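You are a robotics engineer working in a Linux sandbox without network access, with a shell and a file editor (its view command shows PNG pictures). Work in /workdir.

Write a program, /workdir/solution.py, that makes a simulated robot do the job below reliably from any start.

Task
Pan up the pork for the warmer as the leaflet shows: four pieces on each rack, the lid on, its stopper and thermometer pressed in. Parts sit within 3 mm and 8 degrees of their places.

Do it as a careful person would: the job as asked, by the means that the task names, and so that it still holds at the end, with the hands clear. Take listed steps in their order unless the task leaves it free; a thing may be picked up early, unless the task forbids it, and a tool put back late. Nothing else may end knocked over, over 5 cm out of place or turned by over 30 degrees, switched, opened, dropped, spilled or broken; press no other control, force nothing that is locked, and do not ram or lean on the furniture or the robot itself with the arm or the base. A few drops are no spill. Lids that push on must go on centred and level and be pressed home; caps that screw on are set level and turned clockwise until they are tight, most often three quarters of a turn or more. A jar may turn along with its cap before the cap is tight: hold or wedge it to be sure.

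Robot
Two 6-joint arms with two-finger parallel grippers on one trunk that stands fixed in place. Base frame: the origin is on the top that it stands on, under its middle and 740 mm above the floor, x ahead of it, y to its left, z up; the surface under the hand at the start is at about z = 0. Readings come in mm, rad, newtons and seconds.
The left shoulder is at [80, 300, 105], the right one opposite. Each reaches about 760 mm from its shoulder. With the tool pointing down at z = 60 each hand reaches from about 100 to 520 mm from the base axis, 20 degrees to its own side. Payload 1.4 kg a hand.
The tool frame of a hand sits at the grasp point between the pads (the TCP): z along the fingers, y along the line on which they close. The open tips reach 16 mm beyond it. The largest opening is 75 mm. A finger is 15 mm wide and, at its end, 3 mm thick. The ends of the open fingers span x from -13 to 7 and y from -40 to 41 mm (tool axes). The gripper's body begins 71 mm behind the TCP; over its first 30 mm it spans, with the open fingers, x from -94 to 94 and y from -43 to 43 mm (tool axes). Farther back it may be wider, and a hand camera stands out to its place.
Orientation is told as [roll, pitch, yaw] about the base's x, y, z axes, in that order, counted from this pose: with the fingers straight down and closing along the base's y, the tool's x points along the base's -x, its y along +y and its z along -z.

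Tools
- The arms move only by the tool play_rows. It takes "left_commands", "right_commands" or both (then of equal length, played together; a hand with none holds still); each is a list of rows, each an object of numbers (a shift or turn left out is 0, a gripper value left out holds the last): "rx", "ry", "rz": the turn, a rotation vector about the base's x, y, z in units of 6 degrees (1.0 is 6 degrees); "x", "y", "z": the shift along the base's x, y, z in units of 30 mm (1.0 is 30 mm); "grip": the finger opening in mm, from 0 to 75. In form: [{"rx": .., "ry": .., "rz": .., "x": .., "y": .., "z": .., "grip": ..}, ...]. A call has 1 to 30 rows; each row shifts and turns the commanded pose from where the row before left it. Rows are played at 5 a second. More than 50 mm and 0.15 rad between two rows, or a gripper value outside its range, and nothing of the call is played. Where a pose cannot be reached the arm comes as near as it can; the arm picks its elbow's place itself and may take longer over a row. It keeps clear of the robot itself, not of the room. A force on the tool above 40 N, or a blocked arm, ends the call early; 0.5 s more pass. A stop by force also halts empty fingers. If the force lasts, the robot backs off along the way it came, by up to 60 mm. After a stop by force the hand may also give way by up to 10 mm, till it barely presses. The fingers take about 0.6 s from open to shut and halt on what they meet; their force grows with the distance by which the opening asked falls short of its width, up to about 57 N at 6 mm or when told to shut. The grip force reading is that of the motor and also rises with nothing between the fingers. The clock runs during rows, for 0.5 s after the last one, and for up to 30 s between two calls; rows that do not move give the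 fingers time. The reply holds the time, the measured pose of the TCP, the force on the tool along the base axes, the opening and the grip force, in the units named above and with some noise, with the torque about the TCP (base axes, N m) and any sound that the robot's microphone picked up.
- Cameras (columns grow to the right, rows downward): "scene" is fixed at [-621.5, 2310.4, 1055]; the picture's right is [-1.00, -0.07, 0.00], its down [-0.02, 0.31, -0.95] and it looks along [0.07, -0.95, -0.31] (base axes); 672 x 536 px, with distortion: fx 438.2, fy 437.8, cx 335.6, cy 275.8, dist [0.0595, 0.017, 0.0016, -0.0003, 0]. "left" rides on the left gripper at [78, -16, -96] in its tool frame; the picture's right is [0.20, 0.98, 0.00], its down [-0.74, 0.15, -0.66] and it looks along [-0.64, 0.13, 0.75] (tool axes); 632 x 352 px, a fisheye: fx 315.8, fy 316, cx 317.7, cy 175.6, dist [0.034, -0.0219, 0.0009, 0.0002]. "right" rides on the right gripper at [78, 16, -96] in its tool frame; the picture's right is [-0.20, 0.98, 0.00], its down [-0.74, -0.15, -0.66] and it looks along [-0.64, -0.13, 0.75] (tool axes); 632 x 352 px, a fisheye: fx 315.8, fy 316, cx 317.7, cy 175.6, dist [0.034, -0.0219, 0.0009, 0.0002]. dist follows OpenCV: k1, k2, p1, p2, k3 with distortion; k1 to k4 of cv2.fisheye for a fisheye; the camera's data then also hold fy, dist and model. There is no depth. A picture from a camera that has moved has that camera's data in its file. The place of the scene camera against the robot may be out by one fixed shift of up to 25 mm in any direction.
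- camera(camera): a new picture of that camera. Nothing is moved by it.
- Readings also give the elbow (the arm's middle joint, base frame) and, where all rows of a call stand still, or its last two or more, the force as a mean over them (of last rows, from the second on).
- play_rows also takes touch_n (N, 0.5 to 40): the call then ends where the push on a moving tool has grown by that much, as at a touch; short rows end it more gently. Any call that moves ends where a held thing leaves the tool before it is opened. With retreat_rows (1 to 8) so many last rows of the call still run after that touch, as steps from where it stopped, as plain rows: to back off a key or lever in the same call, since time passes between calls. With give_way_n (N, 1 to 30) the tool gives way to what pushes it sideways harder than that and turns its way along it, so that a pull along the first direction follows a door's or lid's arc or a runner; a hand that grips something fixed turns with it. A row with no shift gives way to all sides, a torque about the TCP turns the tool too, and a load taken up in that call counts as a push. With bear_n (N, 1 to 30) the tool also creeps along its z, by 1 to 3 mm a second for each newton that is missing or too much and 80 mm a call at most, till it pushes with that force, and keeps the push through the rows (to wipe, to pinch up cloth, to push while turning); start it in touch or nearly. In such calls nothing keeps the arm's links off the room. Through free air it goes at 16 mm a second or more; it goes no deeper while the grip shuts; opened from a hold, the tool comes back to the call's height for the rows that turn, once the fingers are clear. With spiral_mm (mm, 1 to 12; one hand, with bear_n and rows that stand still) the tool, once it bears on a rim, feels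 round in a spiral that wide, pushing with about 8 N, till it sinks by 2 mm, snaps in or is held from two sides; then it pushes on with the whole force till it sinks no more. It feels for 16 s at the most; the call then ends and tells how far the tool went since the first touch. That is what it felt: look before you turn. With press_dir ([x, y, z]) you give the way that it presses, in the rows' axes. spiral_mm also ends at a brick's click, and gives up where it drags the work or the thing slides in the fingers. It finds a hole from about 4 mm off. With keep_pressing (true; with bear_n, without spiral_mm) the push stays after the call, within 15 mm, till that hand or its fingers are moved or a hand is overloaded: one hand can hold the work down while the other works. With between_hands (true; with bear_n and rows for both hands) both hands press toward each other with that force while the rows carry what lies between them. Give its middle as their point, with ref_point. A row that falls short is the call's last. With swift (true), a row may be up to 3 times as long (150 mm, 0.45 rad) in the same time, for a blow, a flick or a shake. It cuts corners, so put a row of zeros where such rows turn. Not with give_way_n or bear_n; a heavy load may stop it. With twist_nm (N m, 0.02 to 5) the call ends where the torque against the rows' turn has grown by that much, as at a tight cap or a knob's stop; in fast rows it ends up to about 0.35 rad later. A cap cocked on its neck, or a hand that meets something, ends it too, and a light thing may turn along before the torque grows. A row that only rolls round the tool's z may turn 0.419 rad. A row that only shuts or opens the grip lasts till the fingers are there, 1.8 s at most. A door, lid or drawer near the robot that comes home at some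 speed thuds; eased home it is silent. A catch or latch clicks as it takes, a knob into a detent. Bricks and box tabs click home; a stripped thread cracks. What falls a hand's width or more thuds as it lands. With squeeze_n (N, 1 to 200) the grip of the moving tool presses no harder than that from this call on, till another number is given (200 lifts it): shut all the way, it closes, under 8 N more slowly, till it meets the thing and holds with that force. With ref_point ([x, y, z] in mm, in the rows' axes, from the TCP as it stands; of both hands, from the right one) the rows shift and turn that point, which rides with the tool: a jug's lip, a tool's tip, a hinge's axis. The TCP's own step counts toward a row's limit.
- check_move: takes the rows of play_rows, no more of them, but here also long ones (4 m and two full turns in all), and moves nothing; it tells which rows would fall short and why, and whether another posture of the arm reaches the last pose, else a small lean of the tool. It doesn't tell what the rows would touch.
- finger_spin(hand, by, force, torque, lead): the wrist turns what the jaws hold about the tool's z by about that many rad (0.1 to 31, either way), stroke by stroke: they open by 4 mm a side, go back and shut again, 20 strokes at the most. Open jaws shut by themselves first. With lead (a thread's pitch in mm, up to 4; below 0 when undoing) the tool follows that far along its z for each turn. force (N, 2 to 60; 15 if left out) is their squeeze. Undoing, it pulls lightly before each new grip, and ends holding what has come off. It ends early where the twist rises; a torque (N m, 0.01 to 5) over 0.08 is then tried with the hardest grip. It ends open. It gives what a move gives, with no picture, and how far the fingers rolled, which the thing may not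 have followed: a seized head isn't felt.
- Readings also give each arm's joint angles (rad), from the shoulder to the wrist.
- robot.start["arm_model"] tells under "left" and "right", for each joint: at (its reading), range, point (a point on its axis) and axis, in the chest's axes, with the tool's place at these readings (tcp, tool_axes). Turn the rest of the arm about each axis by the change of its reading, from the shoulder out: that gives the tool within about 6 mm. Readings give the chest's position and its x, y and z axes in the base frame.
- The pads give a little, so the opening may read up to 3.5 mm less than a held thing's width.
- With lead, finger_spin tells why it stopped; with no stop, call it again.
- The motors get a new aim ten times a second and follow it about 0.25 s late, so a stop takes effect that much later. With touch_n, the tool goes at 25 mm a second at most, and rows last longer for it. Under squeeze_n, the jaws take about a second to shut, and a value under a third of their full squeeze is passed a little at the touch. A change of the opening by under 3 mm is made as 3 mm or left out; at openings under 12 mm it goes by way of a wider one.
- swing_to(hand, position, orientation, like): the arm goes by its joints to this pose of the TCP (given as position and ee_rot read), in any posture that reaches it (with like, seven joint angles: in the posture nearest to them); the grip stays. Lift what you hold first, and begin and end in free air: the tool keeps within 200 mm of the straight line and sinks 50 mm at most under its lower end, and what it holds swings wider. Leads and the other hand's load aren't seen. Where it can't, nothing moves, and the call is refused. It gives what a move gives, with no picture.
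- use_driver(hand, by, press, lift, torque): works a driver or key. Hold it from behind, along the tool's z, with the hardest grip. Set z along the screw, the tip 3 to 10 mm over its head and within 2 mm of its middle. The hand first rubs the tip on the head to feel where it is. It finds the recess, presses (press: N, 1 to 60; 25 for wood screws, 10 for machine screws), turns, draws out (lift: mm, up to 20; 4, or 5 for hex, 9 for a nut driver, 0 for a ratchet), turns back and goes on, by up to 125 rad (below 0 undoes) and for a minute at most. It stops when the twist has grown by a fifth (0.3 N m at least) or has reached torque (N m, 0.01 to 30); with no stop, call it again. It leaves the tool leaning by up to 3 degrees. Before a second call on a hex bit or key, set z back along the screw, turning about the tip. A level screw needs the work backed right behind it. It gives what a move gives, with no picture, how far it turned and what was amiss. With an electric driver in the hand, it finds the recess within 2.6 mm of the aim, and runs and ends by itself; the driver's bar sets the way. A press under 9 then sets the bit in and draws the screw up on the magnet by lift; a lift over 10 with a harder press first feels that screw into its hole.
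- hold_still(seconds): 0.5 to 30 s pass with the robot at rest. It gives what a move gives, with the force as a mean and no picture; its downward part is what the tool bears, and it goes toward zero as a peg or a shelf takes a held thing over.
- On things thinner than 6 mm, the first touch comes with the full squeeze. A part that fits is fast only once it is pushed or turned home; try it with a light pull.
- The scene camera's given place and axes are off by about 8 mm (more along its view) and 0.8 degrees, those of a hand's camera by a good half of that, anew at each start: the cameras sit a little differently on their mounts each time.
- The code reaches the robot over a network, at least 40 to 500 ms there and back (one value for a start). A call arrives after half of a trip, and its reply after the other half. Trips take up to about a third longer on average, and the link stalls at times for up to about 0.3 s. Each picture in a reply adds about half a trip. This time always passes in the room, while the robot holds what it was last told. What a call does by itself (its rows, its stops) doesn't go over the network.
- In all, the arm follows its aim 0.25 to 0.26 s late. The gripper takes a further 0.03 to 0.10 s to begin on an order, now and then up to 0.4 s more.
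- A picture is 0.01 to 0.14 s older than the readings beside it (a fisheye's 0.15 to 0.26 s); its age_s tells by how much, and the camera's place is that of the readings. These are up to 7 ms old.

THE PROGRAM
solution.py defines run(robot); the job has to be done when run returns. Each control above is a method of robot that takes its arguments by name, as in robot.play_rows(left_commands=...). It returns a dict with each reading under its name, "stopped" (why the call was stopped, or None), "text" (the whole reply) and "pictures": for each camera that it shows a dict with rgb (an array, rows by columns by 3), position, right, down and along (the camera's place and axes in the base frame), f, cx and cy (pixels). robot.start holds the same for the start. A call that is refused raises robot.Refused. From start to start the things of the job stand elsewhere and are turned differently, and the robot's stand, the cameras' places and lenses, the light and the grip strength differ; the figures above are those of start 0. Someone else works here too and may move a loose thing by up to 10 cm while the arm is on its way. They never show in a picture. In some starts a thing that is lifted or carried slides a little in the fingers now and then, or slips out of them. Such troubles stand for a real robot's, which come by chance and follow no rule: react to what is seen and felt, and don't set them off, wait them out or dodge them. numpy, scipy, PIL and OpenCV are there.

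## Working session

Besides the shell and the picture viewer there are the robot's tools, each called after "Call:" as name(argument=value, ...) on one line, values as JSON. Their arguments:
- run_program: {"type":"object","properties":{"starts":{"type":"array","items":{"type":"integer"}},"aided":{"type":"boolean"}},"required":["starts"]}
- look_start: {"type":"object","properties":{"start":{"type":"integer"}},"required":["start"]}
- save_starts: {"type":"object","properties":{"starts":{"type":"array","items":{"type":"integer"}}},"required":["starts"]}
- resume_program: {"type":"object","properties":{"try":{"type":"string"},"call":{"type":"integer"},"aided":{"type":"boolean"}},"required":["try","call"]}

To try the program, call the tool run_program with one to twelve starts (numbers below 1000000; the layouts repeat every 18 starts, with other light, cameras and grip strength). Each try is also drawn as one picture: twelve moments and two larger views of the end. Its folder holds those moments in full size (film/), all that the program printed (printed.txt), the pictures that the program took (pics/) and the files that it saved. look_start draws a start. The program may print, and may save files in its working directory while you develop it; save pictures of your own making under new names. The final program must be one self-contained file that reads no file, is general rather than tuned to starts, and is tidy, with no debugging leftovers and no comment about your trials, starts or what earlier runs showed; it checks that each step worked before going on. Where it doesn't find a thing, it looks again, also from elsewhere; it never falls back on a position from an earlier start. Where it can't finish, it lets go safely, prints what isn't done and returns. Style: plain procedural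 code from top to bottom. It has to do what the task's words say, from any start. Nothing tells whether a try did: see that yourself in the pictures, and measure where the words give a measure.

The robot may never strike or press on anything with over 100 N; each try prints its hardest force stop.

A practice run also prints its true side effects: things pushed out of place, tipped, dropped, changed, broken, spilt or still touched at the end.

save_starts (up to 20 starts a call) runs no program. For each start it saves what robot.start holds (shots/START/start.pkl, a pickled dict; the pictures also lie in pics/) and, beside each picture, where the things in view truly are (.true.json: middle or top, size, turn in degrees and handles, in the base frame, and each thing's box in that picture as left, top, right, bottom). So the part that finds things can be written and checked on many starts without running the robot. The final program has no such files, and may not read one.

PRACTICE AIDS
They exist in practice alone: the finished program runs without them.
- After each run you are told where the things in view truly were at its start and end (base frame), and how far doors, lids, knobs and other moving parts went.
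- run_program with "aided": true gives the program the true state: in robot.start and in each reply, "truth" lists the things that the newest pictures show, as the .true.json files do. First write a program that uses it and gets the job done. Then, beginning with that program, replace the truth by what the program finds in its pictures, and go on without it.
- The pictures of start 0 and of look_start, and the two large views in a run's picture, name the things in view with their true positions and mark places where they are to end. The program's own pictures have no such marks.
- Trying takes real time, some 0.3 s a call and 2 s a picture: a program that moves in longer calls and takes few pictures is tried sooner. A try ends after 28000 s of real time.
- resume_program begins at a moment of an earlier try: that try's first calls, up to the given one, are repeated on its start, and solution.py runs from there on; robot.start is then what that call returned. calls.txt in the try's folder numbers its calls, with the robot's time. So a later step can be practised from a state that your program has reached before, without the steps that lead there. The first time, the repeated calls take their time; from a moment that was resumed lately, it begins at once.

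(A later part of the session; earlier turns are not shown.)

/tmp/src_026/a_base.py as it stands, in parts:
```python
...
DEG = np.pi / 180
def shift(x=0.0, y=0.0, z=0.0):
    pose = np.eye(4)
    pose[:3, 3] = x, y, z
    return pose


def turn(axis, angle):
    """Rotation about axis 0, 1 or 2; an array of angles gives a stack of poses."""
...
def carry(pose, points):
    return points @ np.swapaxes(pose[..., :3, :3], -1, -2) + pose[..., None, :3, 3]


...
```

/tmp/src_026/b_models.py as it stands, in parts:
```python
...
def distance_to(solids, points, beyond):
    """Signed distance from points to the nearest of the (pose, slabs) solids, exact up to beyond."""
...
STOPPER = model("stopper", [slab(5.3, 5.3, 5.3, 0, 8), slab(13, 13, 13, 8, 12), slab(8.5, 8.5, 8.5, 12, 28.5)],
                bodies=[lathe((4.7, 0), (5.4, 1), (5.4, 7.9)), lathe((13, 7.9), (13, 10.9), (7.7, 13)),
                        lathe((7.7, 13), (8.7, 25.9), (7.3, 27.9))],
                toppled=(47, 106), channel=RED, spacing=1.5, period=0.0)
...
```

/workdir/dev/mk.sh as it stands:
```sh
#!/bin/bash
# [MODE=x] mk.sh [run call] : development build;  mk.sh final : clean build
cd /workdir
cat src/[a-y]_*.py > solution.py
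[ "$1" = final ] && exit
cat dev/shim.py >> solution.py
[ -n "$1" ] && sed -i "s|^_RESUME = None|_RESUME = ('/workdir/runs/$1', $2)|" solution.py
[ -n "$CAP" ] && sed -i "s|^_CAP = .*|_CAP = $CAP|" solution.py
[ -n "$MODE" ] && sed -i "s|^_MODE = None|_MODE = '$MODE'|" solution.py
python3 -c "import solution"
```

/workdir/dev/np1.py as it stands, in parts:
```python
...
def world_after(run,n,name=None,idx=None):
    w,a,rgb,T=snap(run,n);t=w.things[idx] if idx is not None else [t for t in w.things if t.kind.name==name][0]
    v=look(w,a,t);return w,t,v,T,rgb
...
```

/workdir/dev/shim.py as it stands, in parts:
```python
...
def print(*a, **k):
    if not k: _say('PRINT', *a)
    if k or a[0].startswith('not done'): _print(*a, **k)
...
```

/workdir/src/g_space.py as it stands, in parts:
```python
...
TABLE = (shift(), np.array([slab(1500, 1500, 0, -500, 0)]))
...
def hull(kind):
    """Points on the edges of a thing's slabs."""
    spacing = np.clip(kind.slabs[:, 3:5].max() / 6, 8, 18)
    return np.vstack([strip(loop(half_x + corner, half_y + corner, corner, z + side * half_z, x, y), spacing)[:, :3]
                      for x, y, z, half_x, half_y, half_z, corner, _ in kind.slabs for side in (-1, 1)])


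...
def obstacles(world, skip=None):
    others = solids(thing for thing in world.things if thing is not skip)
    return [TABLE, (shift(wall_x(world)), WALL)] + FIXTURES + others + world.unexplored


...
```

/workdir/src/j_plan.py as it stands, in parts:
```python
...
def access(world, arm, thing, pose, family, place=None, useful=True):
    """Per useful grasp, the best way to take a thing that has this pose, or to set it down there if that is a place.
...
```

```bash
cd /workdir; cat dev/np4.py; cat dev/np1.py; cat src/l_job.py; cat src/k_handle.py
```

```text
from np1 import *
def desc(p):
    if not np.isfinite(p.cost): return 'none'
    tool=p.thing.pose@p.grasp
    return f"{p.arm.hand} cost {p.cost:.1f} fam {p.thing.kind.families.index(p.family) if p.family in p.thing.kind.families else 'T'} lean {np.degrees(np.arccos(-tool[2,2])):.0f} to {pose_of(p.place)[:3,3]} tilt {np.degrees(np.arccos(pose_of(p.place)[2,2])):.0f}"
def tryit(w,t,places,most=6):
    for k in range(most):
        w.vain_searches=k;t0=time.time();p=choose_transfer(w,[t],places)
        if np.isfinite(p.cost): break
    w.vain_searches=0
    return f'{k} {desc(p)} {time.time()-t0:.0f}s'
if __name__=='__main__':
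  for run,n,name,step in (('028_start220',85,'stopper',-2),('028_start220',150,'stopper',-2),('028_start219',185,'thermometer',-1),('027_start206',786,'thermometer',-1)):
    w,t,v,T,rgb=world_after(run,n,name);print(run,t.pose[:3,3],t.pose[:3,2],tryit(w,t,w.steps[step]),flush=True)
from snap import *
import sys,time
np.set_printoptions(precision=1,suppress=True,linewidth=220)
def world_after(run,n,name=None,idx=None):
    w,a,rgb,T=snap(run,n);t=w.things[idx] if idx is not None else [t for t in w.things if t.kind.name==name][0]
    v=look(w,a,t);return w,t,v,T,rgb
if __name__=='__main__':
    w,t,v,T,rgb=world_after('027_start206',786,'thermometer');print(t.pose,[u for u in T if 'therm' in u['name']],w.table)
    cv2.imwrite('/workdir/v/a.jpg',rgb[...,::-1])
    for i,f in enumerate(t.kind.families):
        for arm in w.arms.values():
            way=access(w,arm,t,t.pose,f);print(i,arm.hand,np.isfinite(way.costs).sum(),way.costs.min())
    arm=w.arms['right'];f=t.kind.families[4];tools=t.pose@t.kind.turns[:,None]@f.poses
    lean=np.degrees(np.arccos(-tools[...,2,2]));J=joints_for(arm,tools);room=joint_room(J)
    ok=room>0.03;print('reach',ok.sum(),lean[ok].min(),lean[ok].max())
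    gap=clearance(arm,J[ok],obstacles(w,t),f.opening)
    for lo in range(30,100,6):
        m=(lean[ok]>=lo)&(lean[ok]<lo+6)
        if m.any(): print(lo,m.sum(),gap[m].max())
    w,t,v,T,rgb=world_after('027_start108',612,idx=7);measure_pork(w,v,t);print(misfit(t))
    for i,f in enumerate(t.kind.families):
        for arm in w.arms.values():
            a=access(w,arm,t,t.pose,f);b=access(w,arm,t,pose_of(t.place),f,t.place);c=access(w,arm,t,t.pose,f,t.place)
            print(i,arm.hand,'take',np.isfinite(a.costs).sum(),'give',np.isfinite(b.costs).sum(),'take like give',np.isfinite(c.costs).sum())
# ------------------------------------------------------------------ the job

LID_SEAT = 55.0
SLOTS = (-104.7, -40.0, 40.0, 104.7)
MOST_SECONDS, MOST_ACTIONS = 2700, 200


def steps_of_the_leaflet(world):
    """The places to fill, step by step."""
    pan, low_rack, tall_rack, lid = (next(thing for thing in world.things if thing.kind is kind)
                                     for kind in (PAN, LOW_RACK, TALL_RACK, LID))

    def place(kind, parent, offset, rise):
        return Record(kind=kind, parent=parent, offset=offset, rise=rise)

    def slots(rack, deck, rise):
        return [place(PORK, rack, shift(x, 0, deck + 1.2) @ turn(2, np.pi / 2), rise) for x in SLOTS]

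    return [[place(LOW_RACK, pan, shift(z=PAN_FLOOR), 78)], slots(low_rack, LOW_DECK, 65),
            [place(TALL_RACK, pan, shift(z=PAN_FLOOR), 78)], slots(tall_rack, TALL_DECK, 52),
            [place(LID, pan, shift(z=LID_SEAT), 50)],
            [place(STOPPER, lid, shift(-GROMMET_X, 0, GROMMET_Z - 7.9), 30)],
            [place(THERMOMETER, lid, shift(GROMMET_X, 0, GROMMET_Z - 21.5), 40)]]


def is_off(world, thing):
    """Whether a placed thing should be taken again: not if it has snapped in, and less readily if it carries others."""
    if thing.kind.press:
        return thing.checked and not thing.snapped and (thing.corrections < 2 or misfit(thing)[1] > 2)
    allowed = np.array([thing.kind.accuracy, max(1.4 * thing.kind.accuracy, 3), 5 * DEG])
    allowed *= 1.2 ** (thing.corrections + 2 * bool(riders(world, thing))) if thing.corrections < 4 else 3
    return thing.checked and (np.any(misfit(thing) > allowed) or suspected_roll(thing) != 0)


def advance(world, things, places):
    """Take one step toward getting one of these things to one of these places; false if there is none."""
    plan = next((plan for plan in ways_forward(world, things, places) if np.isfinite(plan.cost)), NO_PLAN)
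    unchecked = [thing for thing in things if not thing.checked]
    if plan is NO_PLAN and unchecked:
        inspect(world, unchecked[0])
        return True
    if plan is NO_PLAN:
        plan = cheapest(plan for thing in things for plan in clearing(world, thing))
    if plan is NO_PLAN:
        return False
    if plan.thing.checked:
        attempt(world, plan)
    else:
        inspect(world, plan.thing)
    return True


def work_on(world, places):
    """Do the next thing toward having a thing at each place, inspected and not off; false if nothing can be done."""
    kind, parent = places[0].kind, places[0].parent
    placed = [thing for thing in world.things if thing.place in places]
    empty = [place for place in places if place not in [thing.place for thing in placed]]
    off, things = [thing for thing in placed if is_off(world, thing)], loose(world, kind)
    if parent.pose is None or (empty and not things):
        find_missing(world, tour(world, 0.1))
    elif pan_in_doubt(world):
        inspect(world, world.pan)
    elif off:
        advanced = advance(world, off[:1], [off[0].place])
        off[0].corrections += not advanced
        return advanced
    elif empty:
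        if kind is LID and things[0].checked:
            choose_lid_heading(world, empty[0])
        return advance(world, things, empty)
    else:
        inspect(world, next(thing for thing in placed if not thing.checked))
    return True


def open_steps(world):
    """The steps that are not done; what is covered, and a rack that carries pork, is left as it is."""
    done = [thing.place for thing in riders(world, world.pan) if thing.covered
            or (thing.kind is not LID and riders(world, thing)) or (thing.checked and not is_off(world, thing))]
    return [places for places in world.steps if any(place not in done for place in places)]


def assemble(world):
    """Work on the first step that is not done, till all are or several searches for a plan have found none."""
    for _ in range(MOST_ACTIONS):
        if not open_steps(world) or world.clock > MOST_SECONDS or world.vain_searches == 6:
            return
        try:
            world.vain_searches = 0 if work_on(world, open_steps(world)[0]) else world.vain_searches + 1
        except Setback as setback:
            print("setback:", setback)


def describe(place):
    return f"{place.kind.name} on the {place.parent.kind.name}"


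def run(robot):
    world = new_world(robot)
    survey(world)
    world.steps = steps_of_the_leaflet(world)
    assemble(world)
    for thing in riders(world, world.pan):
        sideways, _, angle = misfit(thing)
        print(f"{describe(thing.place)}: off by {sideways:.1f} mm and {angle / DEG:.0f} degrees")
    for places in open_steps(world):
        print("not done:", describe(places[0]))
    for arm in world.arms.values():
        with suppress(Setback):
            make_room(world, arm)


# ------------------------------------------------------------------ taking and setting down

SET_DOWN = np.array([2.5, 2.5, 2.0, 1.5 * DEG, 1.5 * DEG, 3 * DEG])
HOPS = [(0, 0)] + [(radius * np.cos(angle), radius * np.sin(angle)) for radius, count in ((1.8, 5), (3.3, 8))
                   for angle in np.arange(count) * 6 * np.pi / count]


def goal_of(thing, place):
    """Of the poses that are right at a place, the one that heads most nearly as the thing does."""
    goals = pose_of(place) @ thing.kind.turns
    return goals[np.argmax(goals[:, :3, 0] @ thing.pose[:3, 0])]


def misfit(thing):
    """How far a thing is from its place: sideways, in height and in angle."""
    step = difference(thing.pose, goal_of(thing, thing.place))
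    return np.array([length(step[:2]), abs(step[2]), length(step[3:5] if thing.kind.period == 0 else step[3:])])


def grasp(world, plan):
    """Close the fingers on a thing and take up its weight; false if it did not lie as the plan had it.

    A thing that shows from above but has twice not shown from the grasp is taken as it was measured from above.
    """
    arm, thing, planned = plan.arm, plan.thing, plan.thing.pose
    kind, suspicion, arm.family = thing.kind, suspected_roll(thing), plan.family
    make_room(world, arm)
    travel(world, arm, joints_for(arm, planned @ plan.grasp @ BACKED_OFF), plan.family.opening)
    loosen(world, thing, WANDER * 2)
    has_to_show = thing.misses < 2
    look(world, arm, thing if has_to_show else None)
    thing.misses = thing.misses + 1 if has_to_show and not thing.seen else 0
    if thing.misses:
        raise Setback(f"the {kind.name} is not seen before the hand")
    change = difference(thing.pose @ plan.grasp, planned @ plan.grasp)
    if not thing.checked or length(change[:3]) > 9 or length(change[3:]) > 10 * DEG:
        return False
    slide(world, arm, thing.pose @ plan.grasp @ shift(0, 0, -30))
    slide(world, arm, thing.pose @ plan.grasp, 8, touch_n=20)
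    if is_exact(kind):
        look(world, arm)
    if not thing.checked or not settle(world, arm, thing.pose @ plan.grasp, 1.2):
        raise Setback(f"the fingers did not get round the {kind.name}")
    grip(world, arm, 0, kind.squeeze)
    if not has_grip(arm):
        raise Setback(f"the fingers closed to {arm.opening:.0f} mm on the {kind.name}")
    if kind is PORK:
        note_pinch(arm, thing)
    if suspected_roll(thing) != suspicion:
        grip(world, arm, plan.family.opening)
        back_off(world, arm)
        loosen(world, thing, SET_DOWN)
        thing.checked = False
        return False
    miss = difference(inverse(tool_pose(arm)) @ thing.pose @ plan.grasp, np.eye(4))
    in_the_fingers = nudge(np.eye(4), miss * [1, 0, 1, 0, 1, 0])
    thing.grip = thing.first_grip = in_the_fingers @ inverse(plan.grasp) @ rolled(plan.roll)
    move(world, thing, tool_pose(arm) @ thing.grip)
    if kind is PORK and not note_mottle(world, arm, thing):
        raise Setback("the pork is not seen between the fingers")
    arm.held, thing.place, thing.handled = thing, None, True
    take_weight(world, arm)
    return True


def way_in(world, arm, place):
    """How the thing, as it is held, can come down onto a place."""
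    as_held = Record(poses=inverse(arm.held.grip)[None], opening=arm.family.opening, width=arm.family.width, leeway=4)
    return access(world, arm, arm.held, pose_of(place), as_held, place)


def pan_in_doubt(world):
    """Whether the open pan has to be looked at again before anything more goes into it."""
    return not world.pan.checked and not any(thing.kind is LID for thing in riders(world, world.pan))


def bring(world, arm, place):
    """Carry the held thing to above a place."""
    thing, way = arm.held, way_in(world, arm, place)
    if not is_possible(way):
        raise Setback(f"the {thing.kind.name} can't be set down as it is held")
    travel(world, arm, joints_for(arm, way.lifts[0] @ pose_of(place) @ way.turns[0] @ inverse(thing.grip)))
    look(world, arm)
    if place.parent and pan_in_doubt(world):
        raise Setback("the pan is not where it was")
    settle(world, arm, way.lifts[0] @ goal_of(thing, place) @ inverse(thing.grip), 2.5)


def tool_over(thing, place, x, y, height):
    """The pose of the tool that holds a thing so far from its place."""
    return shift(x, y, height) @ goal_of(thing, place) @ inverse(thing.grip)


def find_hole(world, arm, place):
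    """Set the tip of the held thermometer down lightly at one point after another till it sinks into its hole."""
    thing = arm.held
    for x, y in HOPS:
        settle(world, arm, tool_over(thing, place, x, y, thing.kind.engages))
        step = slide(world, arm, tool_over(thing, place, x, y, 11), 5)
        height = thing.pose[2, 3] - pose_of(place)[2, 3]
        if height < 17:
            return slide(world, arm, shift(z=5 - height) @ tool_pose(arm), 5)
        play(world, arm, [-step / 3] * 3)
    raise Setback("the thermometer missed its hole")


def lower(world, arm, place):
    """Lower the held thing onto a place, or press it in; at a free spot it may land wherever it touches."""
    thing, kind = arm.held, arm.held.kind
    slide(world, arm, tool_over(thing, place, 0, 0, kind.engages), 10, touch_n=20)
    look(world, arm)
    if not settle(world, arm, tool_over(thing, place, 0, 0, kind.engages)):
        if place.parent:
            raise Setback(f"the {kind.name} meets something above its place")
    elif kind.press and place.parent:
        place.parent.checked = False
        if kind is THERMOMETER:
            find_hole(world, arm, place)
        else:
            slide(world, arm, tool_over(thing, place, 0, 0, 1), 5)
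        thing.snapped = press(world, arm, 1.5 * kind.press)
    else:
        slide(world, arm, tool_over(thing, place, 0, 0, 1), 5)
        settle(world, arm, tool_over(thing, place, 0, 0, 1))


def back_off(world, arm):
    """Draw the hand back from its work, as far as the arm can."""
    tool = tool_pose(arm)
    with suppress(Setback):
        slide(world, arm, tool @ shift(0, 0, -25), 10)
        slide(world, arm, tool @ BACKED_OFF)


def release(world, arm, place):
    """Let go of the held thing at a place, draw back and look at it."""
    thing, arm.held = arm.held, None
    forget(world, thing, lying_like(goal_of(thing, place), thing.pose), SET_DOWN)
    if place.parent and thing.kind in (TALL_RACK, LID):
        for other in world.things:
            other.covered = other.place is not None and other not in riders(world, thing)
    thing.place, thing.lay = place if place.parent else None, thing.pose[:3, 3]
    grip(world, arm, arm.family.opening)
    back_off(world, arm)
    look(world, arm, thing)


def still_holds(world, arm):
    note(world, world.robot.hold_still(seconds=0.5))
    return arm.held and has_grip(arm)


def set_down(world, plan, close_by):
    """Put the held thing at its place or, if that fails, at some free spot."""
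    arm, thing = plan.arm, plan.thing
    spots = (spot for spot in islice(free_spots(world, thing), 200) if is_possible(way_in(world, arm, spot)))
    for place in chain([plan.place] * 2, islice(spots, 5)):
        before = tool_pose(arm)
        try:
            if not close_by:
                bring(world, arm, place)
            lower(world, arm, place)
        except Setback as setback:
            print("setback:", setback)
            close_by = False
            if not still_holds(world, arm):
                raise
            if length((tool_pose(arm) - before)[:3, 3]) > 3:
                arm.failures.append(tool_pose(arm))
                with suppress(Setback):
                    slide(world, arm, shift(z=30) @ tool_pose(arm))
        else:
            world.pan.checked &= place is plan.place
            return release(world, arm, place)
    raise Setback(f"no spot for the {thing.kind.name}")


def carry_out(world, plan):
    """Take a thing to a place; one that is nearly there is only lifted a little."""
    arm, thing = plan.arm, plan.thing
    close_by = thing.place is plan.place and np.all(misfit(thing) < (10, 8, 12 * DEG))
    if grasp(world, plan):
        thing.corrections += close_by
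        if not close_by:
            slide(world, arm, plan.lift @ tool_pose(arm), 12)
        set_down(world, plan, close_by)
        if plan.roll:
            note_tipping(thing, plan.roll)
        if plan.roll or not thing.seen:
            inspect(world, thing)


def touch_down(world, arm):
    """Lower the hand until what it holds rests on something."""
    with suppress(Setback):
        while settle(world, arm, shift(z=-12) @ tool_pose(arm), 4):
            pass


def landed(world, thing):
    """The level pose in which a thing comes to stand when it falls straight down."""
    level, heights = lying_like(shift(), thing.pose), np.arange(0, max(thing.pose[2, 3], 0) + 10, 2.0)
    points = carry(level, hull(thing.kind))[:, None] + np.outer(heights, UP)
    gaps = distance_to(supports(world, thing), points, 1).min(0)
    return shift(z=np.max(heights * (gaps < 0.5))) @ level


def recover(world, plan):
    """Let go after a setback, draw the hand back and find the thing again."""
    arm, thing = plan.arm, plan.thing
    arm.failures.append(tool_pose(arm))
    if arm.held:
        if still_holds(world, arm):
            touch_down(world, arm)
        elif thing.kind is PORK:
            tumble(thing, 0.4)
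        arm.held = None
        forget(world, thing, landed(world, thing), NEAR)
    if thing.pose is not None:
        with suppress(Setback):
            grip(world, arm, plan.family.opening)
        if distance_to(obstacles(world), tool_pose(arm)[None, :3, 3], 30)[0] < 30:
            back_off(world, arm)
        loosen(world, thing, SET_DOWN)
        inspect(world, thing)


def attempt(world, plan):
    try:
        carry_out(world, plan)
    except Setback as setback:
        print("setback:", setback)
        recover(world, plan)
```

```bash
cd /workdir; cat > dev/np9.py <<'EOF'
from np4 import *
w,t,v,T,rgb=world_after('031_start226',724,'stopper')
kind=t.kind;place=w.steps[-2][0]
for th in w.things:
    if th.pose is not None: print(th.kind.name,th.pose[:3,3],np.degrees(np.arctan2(th.pose[1,0],th.pose[0,0])))
for yaw in (0,60,120,180,240,300):
    t.pose=shift(300,20)@turn(2,yaw*DEG)@STOPPER.rests[2]
    print('yaw',yaw,'axis',t.pose[:3,2],'gap',distance_to([s for s in obstacles(w,t) if s is not TABLE],carry(t.pose,hull(kind)),80).min())
    for vs in (0,5):
        w.vain_searches=vs
        print('  vs',vs,[[int(np.isfinite(access(w,a,t,t.pose,f).costs).sum()) for a in w.arms.values()] for f in kind.families])
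EOF
OMP_NUM_THREADS=1 python3 dev/np9.py
```

```text
pan [235.2 176.5   0. ] 92.6100697828859
grate [ 336.2 -196.7   -0. ] 90.26639563167596
low rack [234.4 176.1   3.8] -87.14775963943902
tall rack [234.4 177.4   3.6] 92.62149643075163
lid [234.5 175.9  55.9] -86.91037888491493
holder [ 530.6 -134.8   -0.1] 90.30654631208546
leaflet [623.6 498.8   0.1] -92.77848274387327
pork [228.  280.4  12.8] -177.51544438745046
pork [239.   72.6  12.9] 2.7079912307796192
pork [235.6 137.9  65.2] 2.3618660951905817
pork [232.4 217.9  65.1] 2.8795348825844616
pork [231.3 216.1  12.8] -177.6110744380486
pork [236.7 136.4  12.8] -177.451018117164
pork [238.3  72.8  65.6] 2.1765519924256833
pork [229.7 283.   65.1] -177.1594350897734
stopper [ 695.5 -102.8   15.5] 100.37942401164648
thermometer [ 612.4 -171.8    1.1] 0.20267431005904984
yaw 0 axis [ 0.  -1.  -0.3] gap 7.170994668250778
  vs 0 [[0, 0], [0, 0], [0, 0], [0, 5]]
  vs 5 [[0, 0], [0, 0], [0, 2], [0, 8]]
yaw 60 axis [ 0.8 -0.5 -0.3] gap 5.2105746310929035
  vs 0 [[0, 0], [0, 0], [0, 0], [0, 5]]
  vs 5 [[0, 0], [0, 0], [0, 0], [0, 9]]
yaw 120 axis [ 0.8  0.5 -0.3] gap -1.3390846000669612
  vs 0 [[0, 0], [0, 0], [0, 0], [0, 0]]
  vs 5 [[0, 0], [0, 0], [0, 0], [0, 0]]
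yaw 180 axis [ 0.   1.  -0.3] gap -2.472217103010877
  vs 0 [[0, 0], [0, 0], [0, 0], [0, 0]]
  vs 5 [[0, 0], [0, 0], [0, 0], [0, 0]]
yaw 240 axis [-0.8  0.5 -0.3] gap -1.7299861941105235
  vs 0 [[0, 0], [0, 0], [0, 0], [0, 0]]
  vs 5 [[0, 0], [0, 0], [0, 0], [0, 0]]
yaw 300 axis [-0.8 -0.5 -0.3] gap 0.42936936280281657
  vs 0 [[0, 0], [0, 1], [0, 0], [0, 0]]
  vs 5 [[0, 0], [0, 1], [0, 2], [0, 3]]
```

```bash
cd /workdir; CAP=2700 dev/mk.sh 031_start226 724; grep -n "^_RESUME\|^_CAP\|^_MODE" solution.py
```

```text
2323:_RESUME = ('/workdir/runs/031_start226', 724)
2324:_MODE = None
2325:_CAP = 2700
```

Call:
resume_program(try="031_start226", call=724, aided=true)

```text
start 226: the program ran to its end; ended at 1670 s after 168 calls; force stops 0; side effects: none; picture: runs/032_start226/film.png
truly, at the start (base frame, mm): small roaster pan middle [243.0, 173.0, 30.0], turned 93.0 degrees; low pan rack middle [118.0, 561.0, 21.0], turned -135.0 degrees; tall pan rack middle [437.0, 485.0, 47.0], turned -90.0 degrees; pork piece middle [531.0, -279.0, 20.0], turned 155.0 degrees; pork piece middle [303.0, -409.0, 20.0], turned -45.0 degrees; pork piece middle [164.0, -228.0, 24.0], turned 56.0 degrees; pork piece middle [410.0, -86.0, 38.0], turned -3.0 degrees; pork piece middle [410.0, -162.0, 38.0], turned 4.0 degrees; pork piece middle [387.0, -274.0, 38.0], turned -91.0 degrees; pork piece middle [429.0, -393.0, 20.0], turned 43.0 degrees; domed pan lid middle [560.0, 108.0, 57.0], turned 15.0 degrees; vent stopper middle [630.0, -116.0, 15.0], turned -165.0 degrees; pan thermometer middle [616.0, -177.0, 19.0], turned 132.0 degrees; cooling grate middle [342.0, -200.0, 9.0], turned -90.0 degrees; leaflet middle [636.0, 493.0, 133.0],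 turned -93.0 degrees
truly, at the end (base frame, mm): small roaster pan middle [243.0, 173.0, 30.0], turned 93.0 degrees; domed pan lid middle [241.0, 172.0, 112.0], turned -87.0 degrees; vent stopper middle [237.0, 245.0, 140.0], turned -171.0 degrees; pan thermometer middle [245.0, 99.0, 131.0], turned -165.0 degrees
```

```bash
cd /workdir; cat runs/032_start226/printed.txt | tail -30; dev/mk.sh final; awk 'length>120' solution.py | wc -l; python3 -c "import solution"; cp solution.py /tmp/solution_033.py; rm -rf /tmp/src_033; cp -r src /tmp/src_033; wc -l solution.py; grep -n "truth\|_RESUME\|open(" solution.py | head
```

```text
0
2318 solution.py
```

Call:
run_program(starts=[112,113,114,115,116,117,118,119,120,121,122,123])

```text
start 112: the program ran to its end; ended at 1190 s after 706 calls; force stops 0; side effects: none; picture: runs/033_start112/film.png
truly, at the start (base frame, mm): small roaster pan middle [318.0, 266.0, 30.0], turned -92.0 degrees; low pan rack middle [205.0, 690.0, 21.0], turned -110.0 degrees; tall pan rack middle [432.0, 593.0, 47.0], turned -82.0 degrees; pork piece middle [256.0, 10.0, 38.0], turned 9.0 degrees; pork piece middle [264.0, -65.0, 38.0], turned 2.0 degrees; pork piece middle [158.0, -42.0, 20.0], turned -90.0 degrees; pork piece middle [253.0, -211.0, 38.0], turned -179.0 degrees; pork piece middle [391.0, 25.0, 38.0], turned 3.0 degrees; pork piece middle [399.0, -51.0, 38.0], turned 10.0 degrees; pork piece middle [419.0, -156.0, 38.0], turned 151.0 degrees; pork piece middle [385.0, -306.0, 20.0], turned -8.0 degrees; domed pan lid middle [534.0, 250.0, 57.0], turned -93.0 degrees; vent stopper middle [612.0, 28.0, 15.0], turned -97.0 degrees; pan thermometer middle [660.0, -154.0, 19.0], turned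 -102.0 degrees; cooling grate middle [335.0, -96.0, 9.0], turned -84.0 degrees; leaflet middle [661.0, 640.0, 133.0], turned -90.0 degrees
truly, at the end (base frame, mm): small roaster pan middle [318.0, 266.0, 30.0], turned -92.0 degrees; domed pan lid middle [317.0, 266.0, 112.0], turned -92.0 degrees; pan thermometer middle [315.0, 192.0, 131.0], turned -84.0 degrees
low rack on the pan: off by 0.3 mm and 0 degrees
tall rack on the pan: off by 1.3 mm and 0 degrees
lid on the pan: off by 1.7 mm and 1 degrees
pork on the low rack: off by 0.4 mm and 0 degrees
pork on the low rack: off by 0.4 mm and 0 degrees
pork on the low rack: off by 1.0 mm and 0 degrees
pork on the low rack: off by 0.0 mm and 0 degrees
pork on the tall rack: off by 0.3 mm and 0 degrees
pork on the tall rack: off by 0.6 mm and 0 degrees
pork on the tall rack: off by 0.5 mm and 0 degrees
pork on the tall rack: off by 0.5 mm and 0 degrees
stopper on the lid: off by 1.1 mm and 1 degrees
thermometer on the lid: off by 0.6 mm and 1 degrees

start 113: the program ran to its end; ended at 1429 s after 731 calls; force stops 0; side effects: none; picture: runs/033_start113/film.png
truly, at the start (base frame, mm): small roaster pan middle [317.0, 250.0, 30.0], turned -90.0 degrees; low pan rack middle [105.0, 583.0, 21.0], turned -137.0 degrees; tall pan rack middle [425.0, 565.0, 47.0], turned -88.0 degrees; pork piece middle [181.0, 221.0, 20.0], turned -94.0 degrees; pork piece middle [179.0, -59.0, 30.0], turned 9.0 degrees; pork piece middle [185.0, -155.0, 29.0], turned -132.0 degrees; pork piece middle [250.0, -289.0, 20.0], turned 176.0 degrees; pork piece middle [394.0, 19.0, 38.0], turned -113.0 degrees; pork piece middle [448.0, -157.0, 38.0], turned 103.0 degrees; pork piece middle [275.0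, 37.0, 38.0], turned 175.0 degrees; pork piece middle [538.0, -198.0, 20.0], turned -87.0 degrees; domed pan lid middle [542.0, 253.0, 57.0], turned -90.0 degrees; vent stopper middle [379.0, -218.0, 33.0], turned 10.0 degrees; pan thermometer middle [544.0, 45.0, 19.0], turned -158.0 degrees; cooling grate middle [342.0, -100.0, 9.0], turned -90.0 degrees; leaflet middle [660.0, 642.0, 133.0], turned -88.0 degrees
truly, at the end (base frame, mm): small roaster pan middle [317.0, 250.0, 30.0], turned -90.0 degrees; domed pan lid middle [318.0, 248.0, 112.0], turned -90.0 degrees; pan thermometer middle [319.0, 175.0, 131.0], turned -159.0 degrees
low rack on the pan: off by 2.7 mm and 0 degrees
tall rack on the pan: off by 1.0 mm and 0 degrees
lid on the pan: off by 2.5 mm and 1 degrees
pork on the low rack: off by 1.2 mm and 0 degrees
pork on the low rack: off by 0.8 mm and 0 degrees
pork on the low rack: off by 1.1 mm and 0 degrees
pork on the low rack: off by 0.7 mm and 0 degrees
pork on the tall rack: off by 1.1 mm and 0 degrees
pork on the tall rack: off by 0.4 mm and 0 degrees
pork on the tall rack: off by 0.7 mm and 1 degrees
pork on the tall rack: off by 1.0 mm and 0 degrees
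stopper on the lid: off by 0.6 mm and 1 degrees
thermometer on the lid: off by 1.2 mm and 1 degrees

start 114: the program ran to its end; ended at 1408 s after 875 calls; force stops 0; side effects: none; picture: runs/033_start114/film.png
truly, at the start (base frame, mm): small roaster pan middle [285.0, 257.0, 30.0], turned -78.0 degrees; low pan rack middle [230.0, 601.0, 21.0], turned 87.0 degrees; tall pan rack middle [427.0, 618.0, 47.0], turned -85.0 degrees; pork piece middle [167.0, 22.0, 27.0], turned 28.0 degrees; pork piece middle [286.0, -150.0, 38.0], turned -106.0 degrees; pork piece middle [574.0, -187.0, 20.0], turned -111.0 degrees; pork piece middle [219.0, -304.0, 22.0], turned -19.0 degrees; pork piece middle [410.0, 14.0, 38.0], turned -3.0 degrees; pork piece middle [410.0, -62.0, 38.0], turned 4.0 degrees; pork piece middle [445.0, -293.0, 20.0], turned 11.0 degrees; pork piece middle [427.0, -190.0, 38.0], turned 133.0 degrees; domed pan lid middle [567.0, 234.0, 57.0], turned -88.0 degrees; vent stopper middle [605.0, -57.0, 15.0], turned 28.0 degrees; pan thermometer middle [613.0, 30.0, 19.0], turned -106.0 degrees; cooling grate middle [342.0, -100.0, 9.0], turned -90.0 degrees; leaflet middle [648.0, 646.0, 133.0], turned -92.0 degrees
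truly, at the end (base frame, mm): small roaster pan middle [285.0, 257.0, 30.0], turned -78.0 degrees; domed pan lid middle [287.0, 256.0, 112.0], turned -77.0 degrees; vent stopper middle [271.0, 327.0, 140.0], turned -119.0 degrees; pan thermometer middle [304.0, 184.0, 131.0], turned -153.0 degrees
low rack on the pan: off by 0.9 mm and 0 degrees
tall rack on the pan: off by 0.7 mm and 0 degrees
lid on the pan: off by 0.4 mm and 1 degrees
pork on the low rack: off by 1.6 mm and 0 degrees
pork on the low rack: off by 1.5 mm and 0 degrees
pork on the low rack: off by 0.9 mm and 0 degrees
pork on the low rack: off by 0.5 mm and 0 degrees
pork on the tall rack: off by 0.5 mm and 0 degrees
pork on the tall rack: off by 0.9 mm and 0 degrees
pork on the tall rack: off by 2.0 mm and 0 degrees
pork on the tall rack: off by 1.6 mm and 0 degrees
stopper on the lid: off by 0.5 mm and 1 degrees
thermometer on the lid: off by 1.0 mm and 1 degrees

start 115: the program ran to its end; ended at 1429 s after 807 calls; force stops 0; side effects: none; picture: runs/033_start115/film.png
truly, at the start (base frame, mm): small roaster pan middle [328.0, 248.0, 30.0], turned -90.0 degrees; low pan rack middle [150.0, 534.0, 21.0], turned -24.0 degrees; tall pan rack middle [462.0, 580.0, 47.0], turned 85.0 degrees; pork piece middle [233.0, -293.0, 20.0], turned 174.0 degrees; pork piece middle [573.0, -158.0, 20.0], turned -176.0 degrees; pork piece middle [274.0, -214.0, 38.0], turned -2.0 degrees; pork piece middle [525.0, 64.0, 22.0], turned 1.0 degrees; pork piece middle [410.0, -62.0, 38.0], turned 4.0 degrees; pork piece middle [237.0, -109.0, 38.0], turned -138.0 degrees; pork piece middle [459.0, -186.0, 38.0], turned 51.0 degrees; domed pan lid middle [613.0, 174.0,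 57.0], turned 1.0 degrees; vent stopper middle [588.0, -56.0, 15.0], turned -167.0 degrees; pan thermometer middle [327.0, -293.0, 19.0], turned -173.0 degrees; cooling grate middle [342.0, -100.0, 9.0], turned -90.0 degrees; leaflet middle [661.0, 640.0, 133.0], turned -90.0 degrees
truly, at the end (base frame, mm): small roaster pan middle [328.0, 248.0, 30.0], turned -90.0 degrees; domed pan lid middle [328.0, 249.0, 112.0], turned 90.0 degrees; pan thermometer middle [328.0, 323.0, 131.0], turned -143.0 degrees
low rack on the pan: off by 0.3 mm and 0 degrees
tall rack on the pan: off by 0.4 mm and 0 degrees
lid on the pan: off by 1.5 mm and 0 degrees
pork on the low rack: off by 1.2 mm and 0 degrees
pork on the low rack: off by 0.6 mm and 0 degrees
pork on the low rack: off by 0.9 mm and 0 degrees
pork on the low rack: off by 0.6 mm and 0 degrees
pork on the tall rack: off by 1.1 mm and 0 degrees
pork on the tall rack: off by 0.7 mm and 0 degrees
pork on the tall rack: off by 1.3 mm and 0 degrees
pork on the tall rack: off by 1.3 mm and 0 degrees
stopper on the lid: off by 0.3 mm and 1 degrees
thermometer on the lid: off by 1.1 mm and 0 degrees

start 116: the program ran to its end; ended at 1307 s after 768 calls; force stops 0; side effects: none; picture: runs/033_start116/film.png
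truly, at the start (base frame, mm): small roaster pan middle [294.0, 256.0, 30.0], turned -90.0 degrees; low pan rack middle [164.0, 559.0, 21.0], turned 23.0 degrees; tall pan rack middle [429.0, 578.0, 47.0], turned -92.0 degrees; pork piece middle [274.0, 14.0, 38.0], turned 3.0 degrees; pork piece middle [169.0, -97.0, 20.0], turned -67.0 degrees; pork piece middle [274.0, -138.0, 38.0], turned 2.0 degrees; pork piece middle [262.0, -281.0, 20.0], turned 178.0 degrees; pork piece middle [610.0, 9.0, 20.0], turned 72.0 degrees; pork piece middle [444.0, -63.0, 38.0], turned 58.0 degrees; pork piece middle [436.0, -309.0, 20.0], turned 93.0 degrees; pork piece middle [420.0, -164.0, 38.0], turned -177.0 degrees; domed pan lid middle [587.0, 206.0, 57.0], turned -9.0 degrees; vent stopper middle [597.0, -90.0, 15.0], turned 36.0 degrees; pan thermometer middle [573.0, -183.0, 19.0], turned -170.0 degrees; cooling grate middle [342.0, -100.0, 9.0], turned -90.0 degrees; leaflet middle [642.0, 607.0, 133.0], turned -95.0 degrees
truly, at the end (base frame, mm): small roaster pan middle [294.0, 256.0, 30.0], turned -90.0 degrees; domed pan lid middle [294.0, 258.0, 112.0], turned -89.0 degrees; vent stopper middle [293.0, 331.0, 140.0], turned 178.0 degrees; pan thermometer middle [295.0, 184.0, 131.0], turned 162.0 degrees
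setback: the left arm was stopped: stopped in row 6 (left hand): the held thing left the tool; the commanded pose is now the measured one
low rack on the pan: off by 1.6 mm and 0 degrees
tall rack on the pan: off by 1.7 mm and 0 degrees
lid on the pan: off by 2.3 mm and 1 degrees
pork on the low rack: off by 1.0 mm and 0 degrees
pork on the low rack: off by 1.0 mm and 0 degrees
pork on the low rack: off by 1.0 mm and 0 degrees
pork on the low rack: off by 0.9 mm and 0 degrees
pork on the tall rack: off by 0.9 mm and 0 degrees
pork on the tall rack: off by 1.5 mm and 0 degrees
pork on the tall rack: off by 0.5 mm and 0 degrees
pork on the tall rack: off by 1.1 mm and 0 degrees
stopper on the lid: off by 0.7 mm and 1 degrees
thermometer on the lid: off by 0.9 mm and 0 degrees

start 117: the program ran to its end; ended at 1129 s after 644 calls; force stops 0; side effects: none; picture: runs/033_start117/film.png
truly, at the start (base frame, mm): small roaster pan middle [199.0, 43.0, 30.0], turned 88.0 degrees; low pan rack middle [189.0, 378.0, 21.0], turned -91.0 degrees; tall pan rack middle [466.0, 420.0, 47.0], turned -84.0 degrees; pork piece middle [256.0, -197.0, 38.0], turned -10.0 degrees; pork piece middle [227.0, -321.0, 38.0], turned -10.0 degrees; pork piece middle [555.0, -407.0, 20.0], turned 35.0 degrees; pork piece middle [191.0, -505.0, 22.0], turned 171.0 degrees; pork piece middle [368.0, -72.0, 20.0], turned 66.0 degrees; pork piece middle [370.0, -302.0, 38.0], turned -9.0 degrees; pork piece middle [353.0, -376.0, 38.0], turned -13.0 degrees; pork piece middle [335.0, -450.0, 38.0], turned -10.0 degrees; domed pan lid middle [614.0, 27.0, 57.0], turned -178.0 degrees; vent stopper middle [418.0, 113.0, 15.0], turned 156.0 degrees; pan thermometer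 middle [555.0, -314.0, 19.0], turned 123.0 degrees; cooling grate middle [295.0, -324.0, 9.0], turned -103.0 degrees; leaflet middle [668.0, 446.0, 133.0], turned -90.0 degrees
truly, at the end (base frame, mm): small roaster pan middle [199.0, 43.0, 30.0], turned 88.0 degrees; domed pan lid middle [200.0, 42.0, 112.0], turned 89.0 degrees; vent stopper middle [199.0, -32.0, 140.0], turned -176.0 degrees; pan thermometer middle [202.0, 115.0, 131.0], turned -109.0 degrees; cooling grate middle [295.0, -324.0, 9.0], turned -103.0 degrees
setback: the low rack has slipped
setback: the low rack has slipped
setback: the lid is not seen before the hand
low rack on the pan: off by 1.2 mm and 0 degrees
tall rack on the pan: off by 1.1 mm and 0 degrees
lid on the pan: off by 1.8 mm and 1 degrees
pork on the low rack: off by 0.5 mm and 0 degrees
pork on the low rack: off by 1.2 mm and 0 degrees
pork on the low rack: off by 0.9 mm and 0 degrees
pork on the low rack: off by 1.0 mm and 0 degrees
pork on the tall rack: off by 0.5 mm and 0 degrees
pork on the tall rack: off by 1.4 mm and 0 degrees
pork on the tall rack: off by 0.3 mm and 0 degrees
pork on the tall rack: off by 0.3 mm and 0 degrees
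stopper on the lid: off by 0.7 mm and 1 degrees
thermometer on the lid: off by 0.8 mm and 1 degrees

start 118: the program ran to its end; ended at 1670 s after 948 calls; force stops 0; side effects: none; picture: runs/033_start118/film.png
truly, at the start (base frame, mm): small roaster pan middle [243.0, 173.0, 30.0], turned 93.0 degrees; low pan rack middle [118.0, 561.0, 21.0], turned -135.0 degrees; tall pan rack middle [437.0, 485.0, 47.0], turned -90.0 degrees; pork piece middle [268.0, 0.0, 22.0], turned -179.0 degrees; pork piece middle [531.0, -279.0, 20.0], turned 155.0 degrees; pork piece middle [303.0, -409.0, 20.0], turned -45.0 degrees; pork piece middle [164.0, -228.0, 24.0], turned 56.0 degrees; pork piece middle [410.0, -86.0, 38.0], turned -3.0 degrees; pork piece middle [410.0, -162.0, 38.0], turned 4.0 degrees; pork piece middle [387.0, -274.0, 38.0], turned -91.0 degrees; pork piece middle [429.0, -393.0, 20.0], turned 43.0 degrees; domed pan lid middle [560.0, 108.0, 57.0], turned 15.0 degrees; vent stopper middle [630.0, -116.0, 15.0], turned -165.0 degrees; pan thermometer middle [616.0, -177.0, 19.0], turned 132.0 degrees; cooling grate middle [342.0, -200.0, 9.0], turned -90.0 degrees; leaflet middle [636.0, 493.0, 133.0], turned -93.0 degrees
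truly, at the end (base frame, mm): small roaster pan middle [243.0, 173.0, 30.0], turned 93.0 degrees; domed pan lid middle [241.0, 173.0, 112.0], turned -87.0 degrees; vent stopper middle [237.0, 246.0, 140.0], turned 6.0 degrees; pan thermometer middle [245.0, 99.0, 131.0], turned -175.0 degrees
low rack on the pan: off by 2.3 mm and 0 degrees
tall rack on the pan: off by 1.2 mm and 0 degrees
lid on the pan: off by 2.7 mm and 1 degrees
pork on the low rack: off by 0.6 mm and 0 degrees
pork on the low rack: off by 0.6 mm and 0 degrees
pork on the low rack: off by 1.2 mm and 0 degrees
pork on the low rack: off by 0.9 mm and 1 degrees
pork on the tall rack: off by 1.4 mm and 0 degrees
pork on the tall rack: off by 1.3 mm and 0 degrees
pork on the tall rack: off by 0.2 mm and 0 degrees
pork on the tall rack: off by 0.7 mm and 0 degrees
stopper on the lid: off by 0.3 mm and 1 degrees
thermometer on the lid: off by 0.1 mm and 1 degrees

start 119: the program ran to its end; ended at 1229 s after 657 calls; force stops 0; side effects: none; picture: runs/033_start119/film.png
truly, at the start (base frame, mm): small roaster pan middle [175.0, -4.0, 30.0], turned 96.0 degrees; low pan rack middle [227.0, 361.0, 21.0], turned -82.0 degrees; tall pan rack middle [446.0, 297.0, 47.0], turned -84.0 degrees; pork piece middle [285.0, -607.0, 20.0], turned -32.0 degrees; pork piece middle [194.0, -258.0, 32.0], turned 10.0 degrees; pork piece middle [600.0, -453.0, 20.0], turned -122.0 degrees; pork piece middle [274.0, -514.0, 38.0], turned -2.0 degrees; pork piece middle [410.0, -286.0, 38.0], turned -3.0 degrees; pork piece middle [257.0, -371.0, 38.0], turned 177.0 degrees; pork piece middle [453.0, -161.0, 20.0], turned -126.0 degrees; pork piece middle [456.0, -587.0, 29.0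], turned -89.0 degrees; domed pan lid middle [637.0, -63.0, 57.0], turned 77.0 degrees; vent stopper middle [359.0, -217.0, 15.0], turned -55.0 degrees; pan thermometer middle [605.0, -285.0, 19.0], turned 43.0 degrees; cooling grate middle [342.0, -400.0, 9.0], turned -90.0 degrees; leaflet middle [655.0, 344.0, 133.0], turned -90.0 degrees
truly, at the end (base frame, mm): small roaster pan middle [175.0, -4.0, 30.0], turned 96.0 degrees; low pan rack middle [176.0, -5.0, 25.0], turned -84.0 degrees; tall pan rack middle [175.0, -4.0, 51.0], turned -84.0 degrees; pork piece middle [167.0, 100.0, 33.0], turned 5.0 degrees; pork piece middle [165.0, 101.0, 85.0], turned -174.0 degrees; pork piece middle [172.0, 37.0, 85.0], turned 6.0 degrees; pork piece middle [170.0, 34.0, 33.0], turned -174.0 degrees; pork piece middle [179.0, -44.0, 33.0], turned -175.0 degrees; pork piece middle [179.0, -43.0, 85.0], turned -175.0 degrees; pork piece middle [185.0, -109.0, 85.0], turned 6.0 degrees; domed pan lid middle [174.0, -1.0, 112.0], turned 96.0 degrees; vent stopper middle [182.0, -75.0, 140.0], turned -97.0 degrees; pan thermometer middle [167.0, 72.0, 131.0], turned 129.0 degrees; cooling grate middle [342.0, -400.0, 9.0], turned -90.0 degrees
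low rack on the pan: off by 0.9 mm and 0 degrees
tall rack on the pan: off by 1.0 mm and 0 degrees
lid on the pan: off by 3.2 mm and 1 degrees
pork on the low rack: off by 1.3 mm and 0 degrees
pork on the low rack: off by 1.3 mm and 0 degrees
pork on the low rack: off by 1.2 mm and 0 degrees
pork on the low rack: off by 1.0 mm and 0 degrees
pork on the tall rack: off by 0.1 mm and 0 degrees
pork on the tall rack: off by 1.2 mm and 0 degrees
pork on the tall rack: off by 1.2 mm and 0 degrees
pork on the tall rack: off by 1.7 mm and 0 degrees
stopper on the lid: off by 0.6 mm and 1 degrees
thermometer on the lid: off by 2.2 mm and 1 degrees

start 120: the program ran to its end; ended at 1352 s after 890 calls; force stops 0; side effects: none; picture: runs/033_start120/film.png
truly, at the start (base frame, mm): small roaster pan middle [270.0, 257.0, 30.0], turned 80.0 degrees; low pan rack middle [140.0, 576.0, 21.0], turned 26.0 degrees; tall pan rack middle [437.0, 585.0, 47.0], turned -90.0 degrees; pork piece middle [196.0, 32.0, 33.0], turned 2.0 degrees; pork piece middle [176.0, -62.0, 27.0], turned -56.0 degrees; pork piece middle [154.0, -178.0, 22.0], turned -103.0 degrees; pork piece middle [521.0, -269.0, 22.0], turned 66.0 degrees; pork piece middle [410.0, 14.0, 38.0], turned -3.0 degrees; pork piece middle [410.0, -62.0, 38.0], turned 4.0 degrees; pork piece middle [360.0, -166.0, 38.0], turned 175.0 degrees; pork piece middle [345.0, -310.0, 20.0], turned 82.0 degrees; domed pan lid middle [567.0, 236.0, 57.0], turned -98.0 degrees; vent stopper middle [576.0, 15.0, 15.0], turned -24.0 degrees; pan thermometer middle [614.0, -78.0, 19.0], turned 57.0 degrees; cooling grate middle [342.0, -100.0, 9.0], turned -90.0 degrees; leaflet middle [645.0, 640.0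, 133.0], turned -95.0 degrees
truly, at the end (base frame, mm): small roaster pan middle [270.0, 257.0, 30.0], turned 80.0 degrees; domed pan lid middle [268.0, 255.0, 112.0], turned -99.0 degrees; vent stopper middle [279.0, 327.0, 140.0], turned -2.0 degrees; pan thermometer middle [257.0, 182.0, 131.0], turned 148.0 degrees
low rack on the pan: off by 2.2 mm and 0 degrees
tall rack on the pan: off by 1.3 mm and 1 degrees
lid on the pan: off by 3.9 mm and 2 degrees
pork on the low rack: off by 0.9 mm and 0 degrees
pork on the low rack: off by 0.5 mm and 0 degrees
pork on the low rack: off by 1.0 mm and 0 degrees
pork on the low rack: off by 1.1 mm and 0 degrees
pork on the tall rack: off by 1.0 mm and 0 degrees
pork on the tall rack: off by 1.1 mm and 0 degrees
pork on the tall rack: off by 1.6 mm and 0 degrees
pork on the tall rack: off by 1.1 mm and 0 degrees
stopper on the lid: off by 0.9 mm and 1 degrees
thermometer on the lid: off by 1.3 mm and 2 degrees

start 121: the program ran to its end; ended at 994 s after 642 calls; force stops 0; side effects: none; picture: runs/033_start121/film.png
truly, at the start (base frame, mm): small roaster pan middle [272.0, 167.0, 30.0], turned -89.0 degrees; low pan rack middle [94.0, 482.0, 21.0], turned 161.0 degrees; tall pan rack middle [386.0, 520.0, 47.0], turned -87.0 degrees; pork piece middle [208.0, -63.0, 38.0], turned 6.0 degrees; pork piece middle [130.0, 104.0, 20.0], turned 102.0 degrees; pork piece middle [236.0, -184.0, 38.0], turned 21.0 degrees; pork piece middle [370.0, -162.0, 38.0], turned 0.0 degrees; pork piece middle [375.0, -72.0, 38.0], turned -178.0 degrees; pork piece middle [487.0, -251.0, 20.0], turned 167.0 degrees; pork piece middle [383.0, -397.0, 20.0], turned 176.0 degrees; pork piece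 middle [326.0, -296.0, 38.0], turned -108.0 degrees; domed pan lid middle [497.0, 126.0, 57.0], turned -90.0 degrees; vent stopper middle [395.0, -304.0, 33.0], turned -90.0 degrees; pan thermometer middle [654.0, -22.0, 19.0], turned 39.0 degrees; cooling grate middle [292.0, -200.0, 9.0], turned -90.0 degrees; leaflet middle [596.0, 536.0, 133.0], turned -90.0 degrees
truly, at the end (base frame, mm): small roaster pan middle [272.0, 167.0, 30.0], turned -89.0 degrees; domed pan lid middle [273.0, 165.0, 112.0], turned -89.0 degrees; vent stopper middle [271.0, 239.0, 140.0], turned 71.0 degrees; pan thermometer middle [274.0, 92.0, 131.0], turned 141.0 degrees
low rack on the pan: off by 2.1 mm and 0 degrees
tall rack on the pan: off by 0.7 mm and 0 degrees
lid on the pan: off by 3.2 mm and 1 degrees
pork on the low rack: off by 0.6 mm and 0 degrees
pork on the low rack: off by 0.8 mm and 0 degrees
pork on the low rack: off by 0.3 mm and 0 degrees
pork on the low rack: off by 0.4 mm and 0 degrees
pork on the tall rack: off by 0.2 mm and 0 degrees
pork on the tall rack: off by 1.4 mm and 0 degrees
pork on the tall rack: off by 1.0 mm and 0 degrees
pork on the tall rack: off by 0.6 mm and 0 degrees
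stopper on the lid: off by 0.4 mm and 1 degrees
thermometer on the lid: off by 0.2 mm and 1 degrees

start 122: the program ran to its end; ended at 1129 s after 675 calls; force stops 0; side effects: none; picture: runs/033_start122/film.png
truly, at the start (base frame, mm): small roaster pan middle [267.0, 200.0, 30.0], turned -90.0 degrees; low pan rack middle [124.0, 498.0, 21.0], turned 14.0 degrees; tall pan rack middle [382.0, 530.0, 47.0], turned -86.0 degrees; pork piece middle [117.0, -33.0, 31.0], turned 145.0 degrees; pork piece middle [503.0, -244.0, 20.0], turned -119.0 degrees; pork piece middle [278.0, -361.0, 20.0], turned -66.0 degrees; pork piece middle [168.0, -166.0, 38.0], turned 153.0 degrees; pork piece middle [295.0, -17.0, 38.0], turned 156.0 degrees; pork piece middle [339.0, -104.0, 38.0], turned 5.0 degrees; pork piece middle [308.0, -179.0, 38.0], turned -161.0 degrees; pork piece middle [383.0, -303.0, 35.0], turned -109.0 degrees; domed pan lid middle [473.0, 188.0, 57.0], turned -91.0 degrees; vent stopper middle [580.0, -30.0, 15.0], turned -108.0 degrees; pan thermometer middle [487.0, -18.0, 26.0], turned -178.0 degrees; cooling grate middle [272.0, -143.0, 9.0], turned -89.0 degrees; leaflet middle [589.0, 580.0, 133.0], turned -92.0 degrees
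truly, at the end (base frame, mm): small roaster pan middle [267.0, 200.0, 30.0], turned -90.0 degrees; domed pan lid middle [269.0, 199.0, 112.0], turned -90.0 degrees; vent stopper middle [269.0, 273.0, 140.0], turned -77.0 degrees; pan thermometer middle [269.0, 126.0, 131.0], turned -168.0 degrees
setback: the fingers closed to 0 mm on the tall rack
low rack on the pan: off by 2.8 mm and 0 degrees
tall rack on the pan: off by 1.3 mm and 1 degrees
lid on the pan: off by 1.6 mm and 1 degrees
pork on the low rack: off by 1.1 mm and 0 degrees
pork on the low rack: off by 1.0 mm and 0 degrees
pork on the low rack: off by 1.1 mm and 0 degrees
pork on the low rack: off by 1.1 mm and 0 degrees
pork on the tall rack: off by 0.8 mm and 0 degrees
pork on the tall rack: off by 1.5 mm and 0 degrees
pork on the tall rack: off by 0.5 mm and 0 degrees
pork on the tall rack: off by 0.8 mm and 0 degrees
stopper on the lid: off by 0.7 mm and 1 degrees
thermometer on the lid: off by 0.1 mm and 0 degrees

start 123: the program ran to its end; ended at 1175 s after 564 calls; force stops 0; side effects: none; picture: runs/033_start123/film.png
truly, at the start (base frame, mm): small roaster pan middle [319.0, 239.0, 30.0], turned -90.0 degrees; low pan rack middle [115.0, 566.0, 21.0], turned 30.0 degrees; tall pan rack middle [432.0, 610.0, 47.0], turned -87.0 degrees; pork piece middle [176.0, -33.0, 38.0], turned -5.0 degrees; pork piece middle [580.0, -172.0, 20.0], turned 54.0 degrees; pork piece middle [229.0, -262.0, 32.0], turned 76.0 degrees; pork piece middle [138.0, 39.0, 31.0], turned -9.0 degrees; pork piece middle [361.0, 20.0, 38.0], turned -4.0 degrees; pork piece middle [359.0, -56.0, 38.0], turned 3.0 degrees; pork piece middle [357.0, -132.0, 38.0], turned -1.0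 degrees; pork piece middle [381.0, -310.0, 20.0], turned 121.0 degrees; domed pan lid middle [563.0, 234.0, 57.0], turned -93.0 degrees; vent stopper middle [322.0, -193.0, 33.0], turned 84.0 degrees; pan thermometer middle [537.0, -70.0, 23.0], turned -90.0 degrees; cooling grate middle [290.0, -92.0, 9.0], turned -91.0 degrees; leaflet middle [664.0, 640.0, 133.0], turned -90.0 degrees
truly, at the end (base frame, mm): small roaster pan middle [318.0, 239.0, 30.0], turned -90.0 degrees; domed pan lid middle [319.0, 239.0, 112.0], turned -90.0 degrees; pan thermometer middle [320.0, 165.0, 131.0], turned -91.0 degrees
low rack on the pan: off by 0.2 mm and 0 degrees
tall rack on the pan: off by 2.0 mm and 1 degrees
lid on the pan: off by 1.3 mm and 0 degrees
pork on the low rack: off by 1.3 mm and 0 degrees
pork on the low rack: off by 0.9 mm and 0 degrees
pork on the low rack: off by 1.0 mm and 0 degrees
pork on the low rack: off by 1.1 mm and 0 degrees
pork on the tall rack: off by 1.2 mm and 0 degrees
pork on the tall rack: off by 0.8 mm and 0 degrees
pork on the tall rack: off by 0.3 mm and 0 degrees
pork on the tall rack: off by 1.3 mm and 0 degrees
stopper on the lid: off by 0.6 mm and 1 degrees
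thermometer on the lid: off by 0.9 mm and 1 degrees
```

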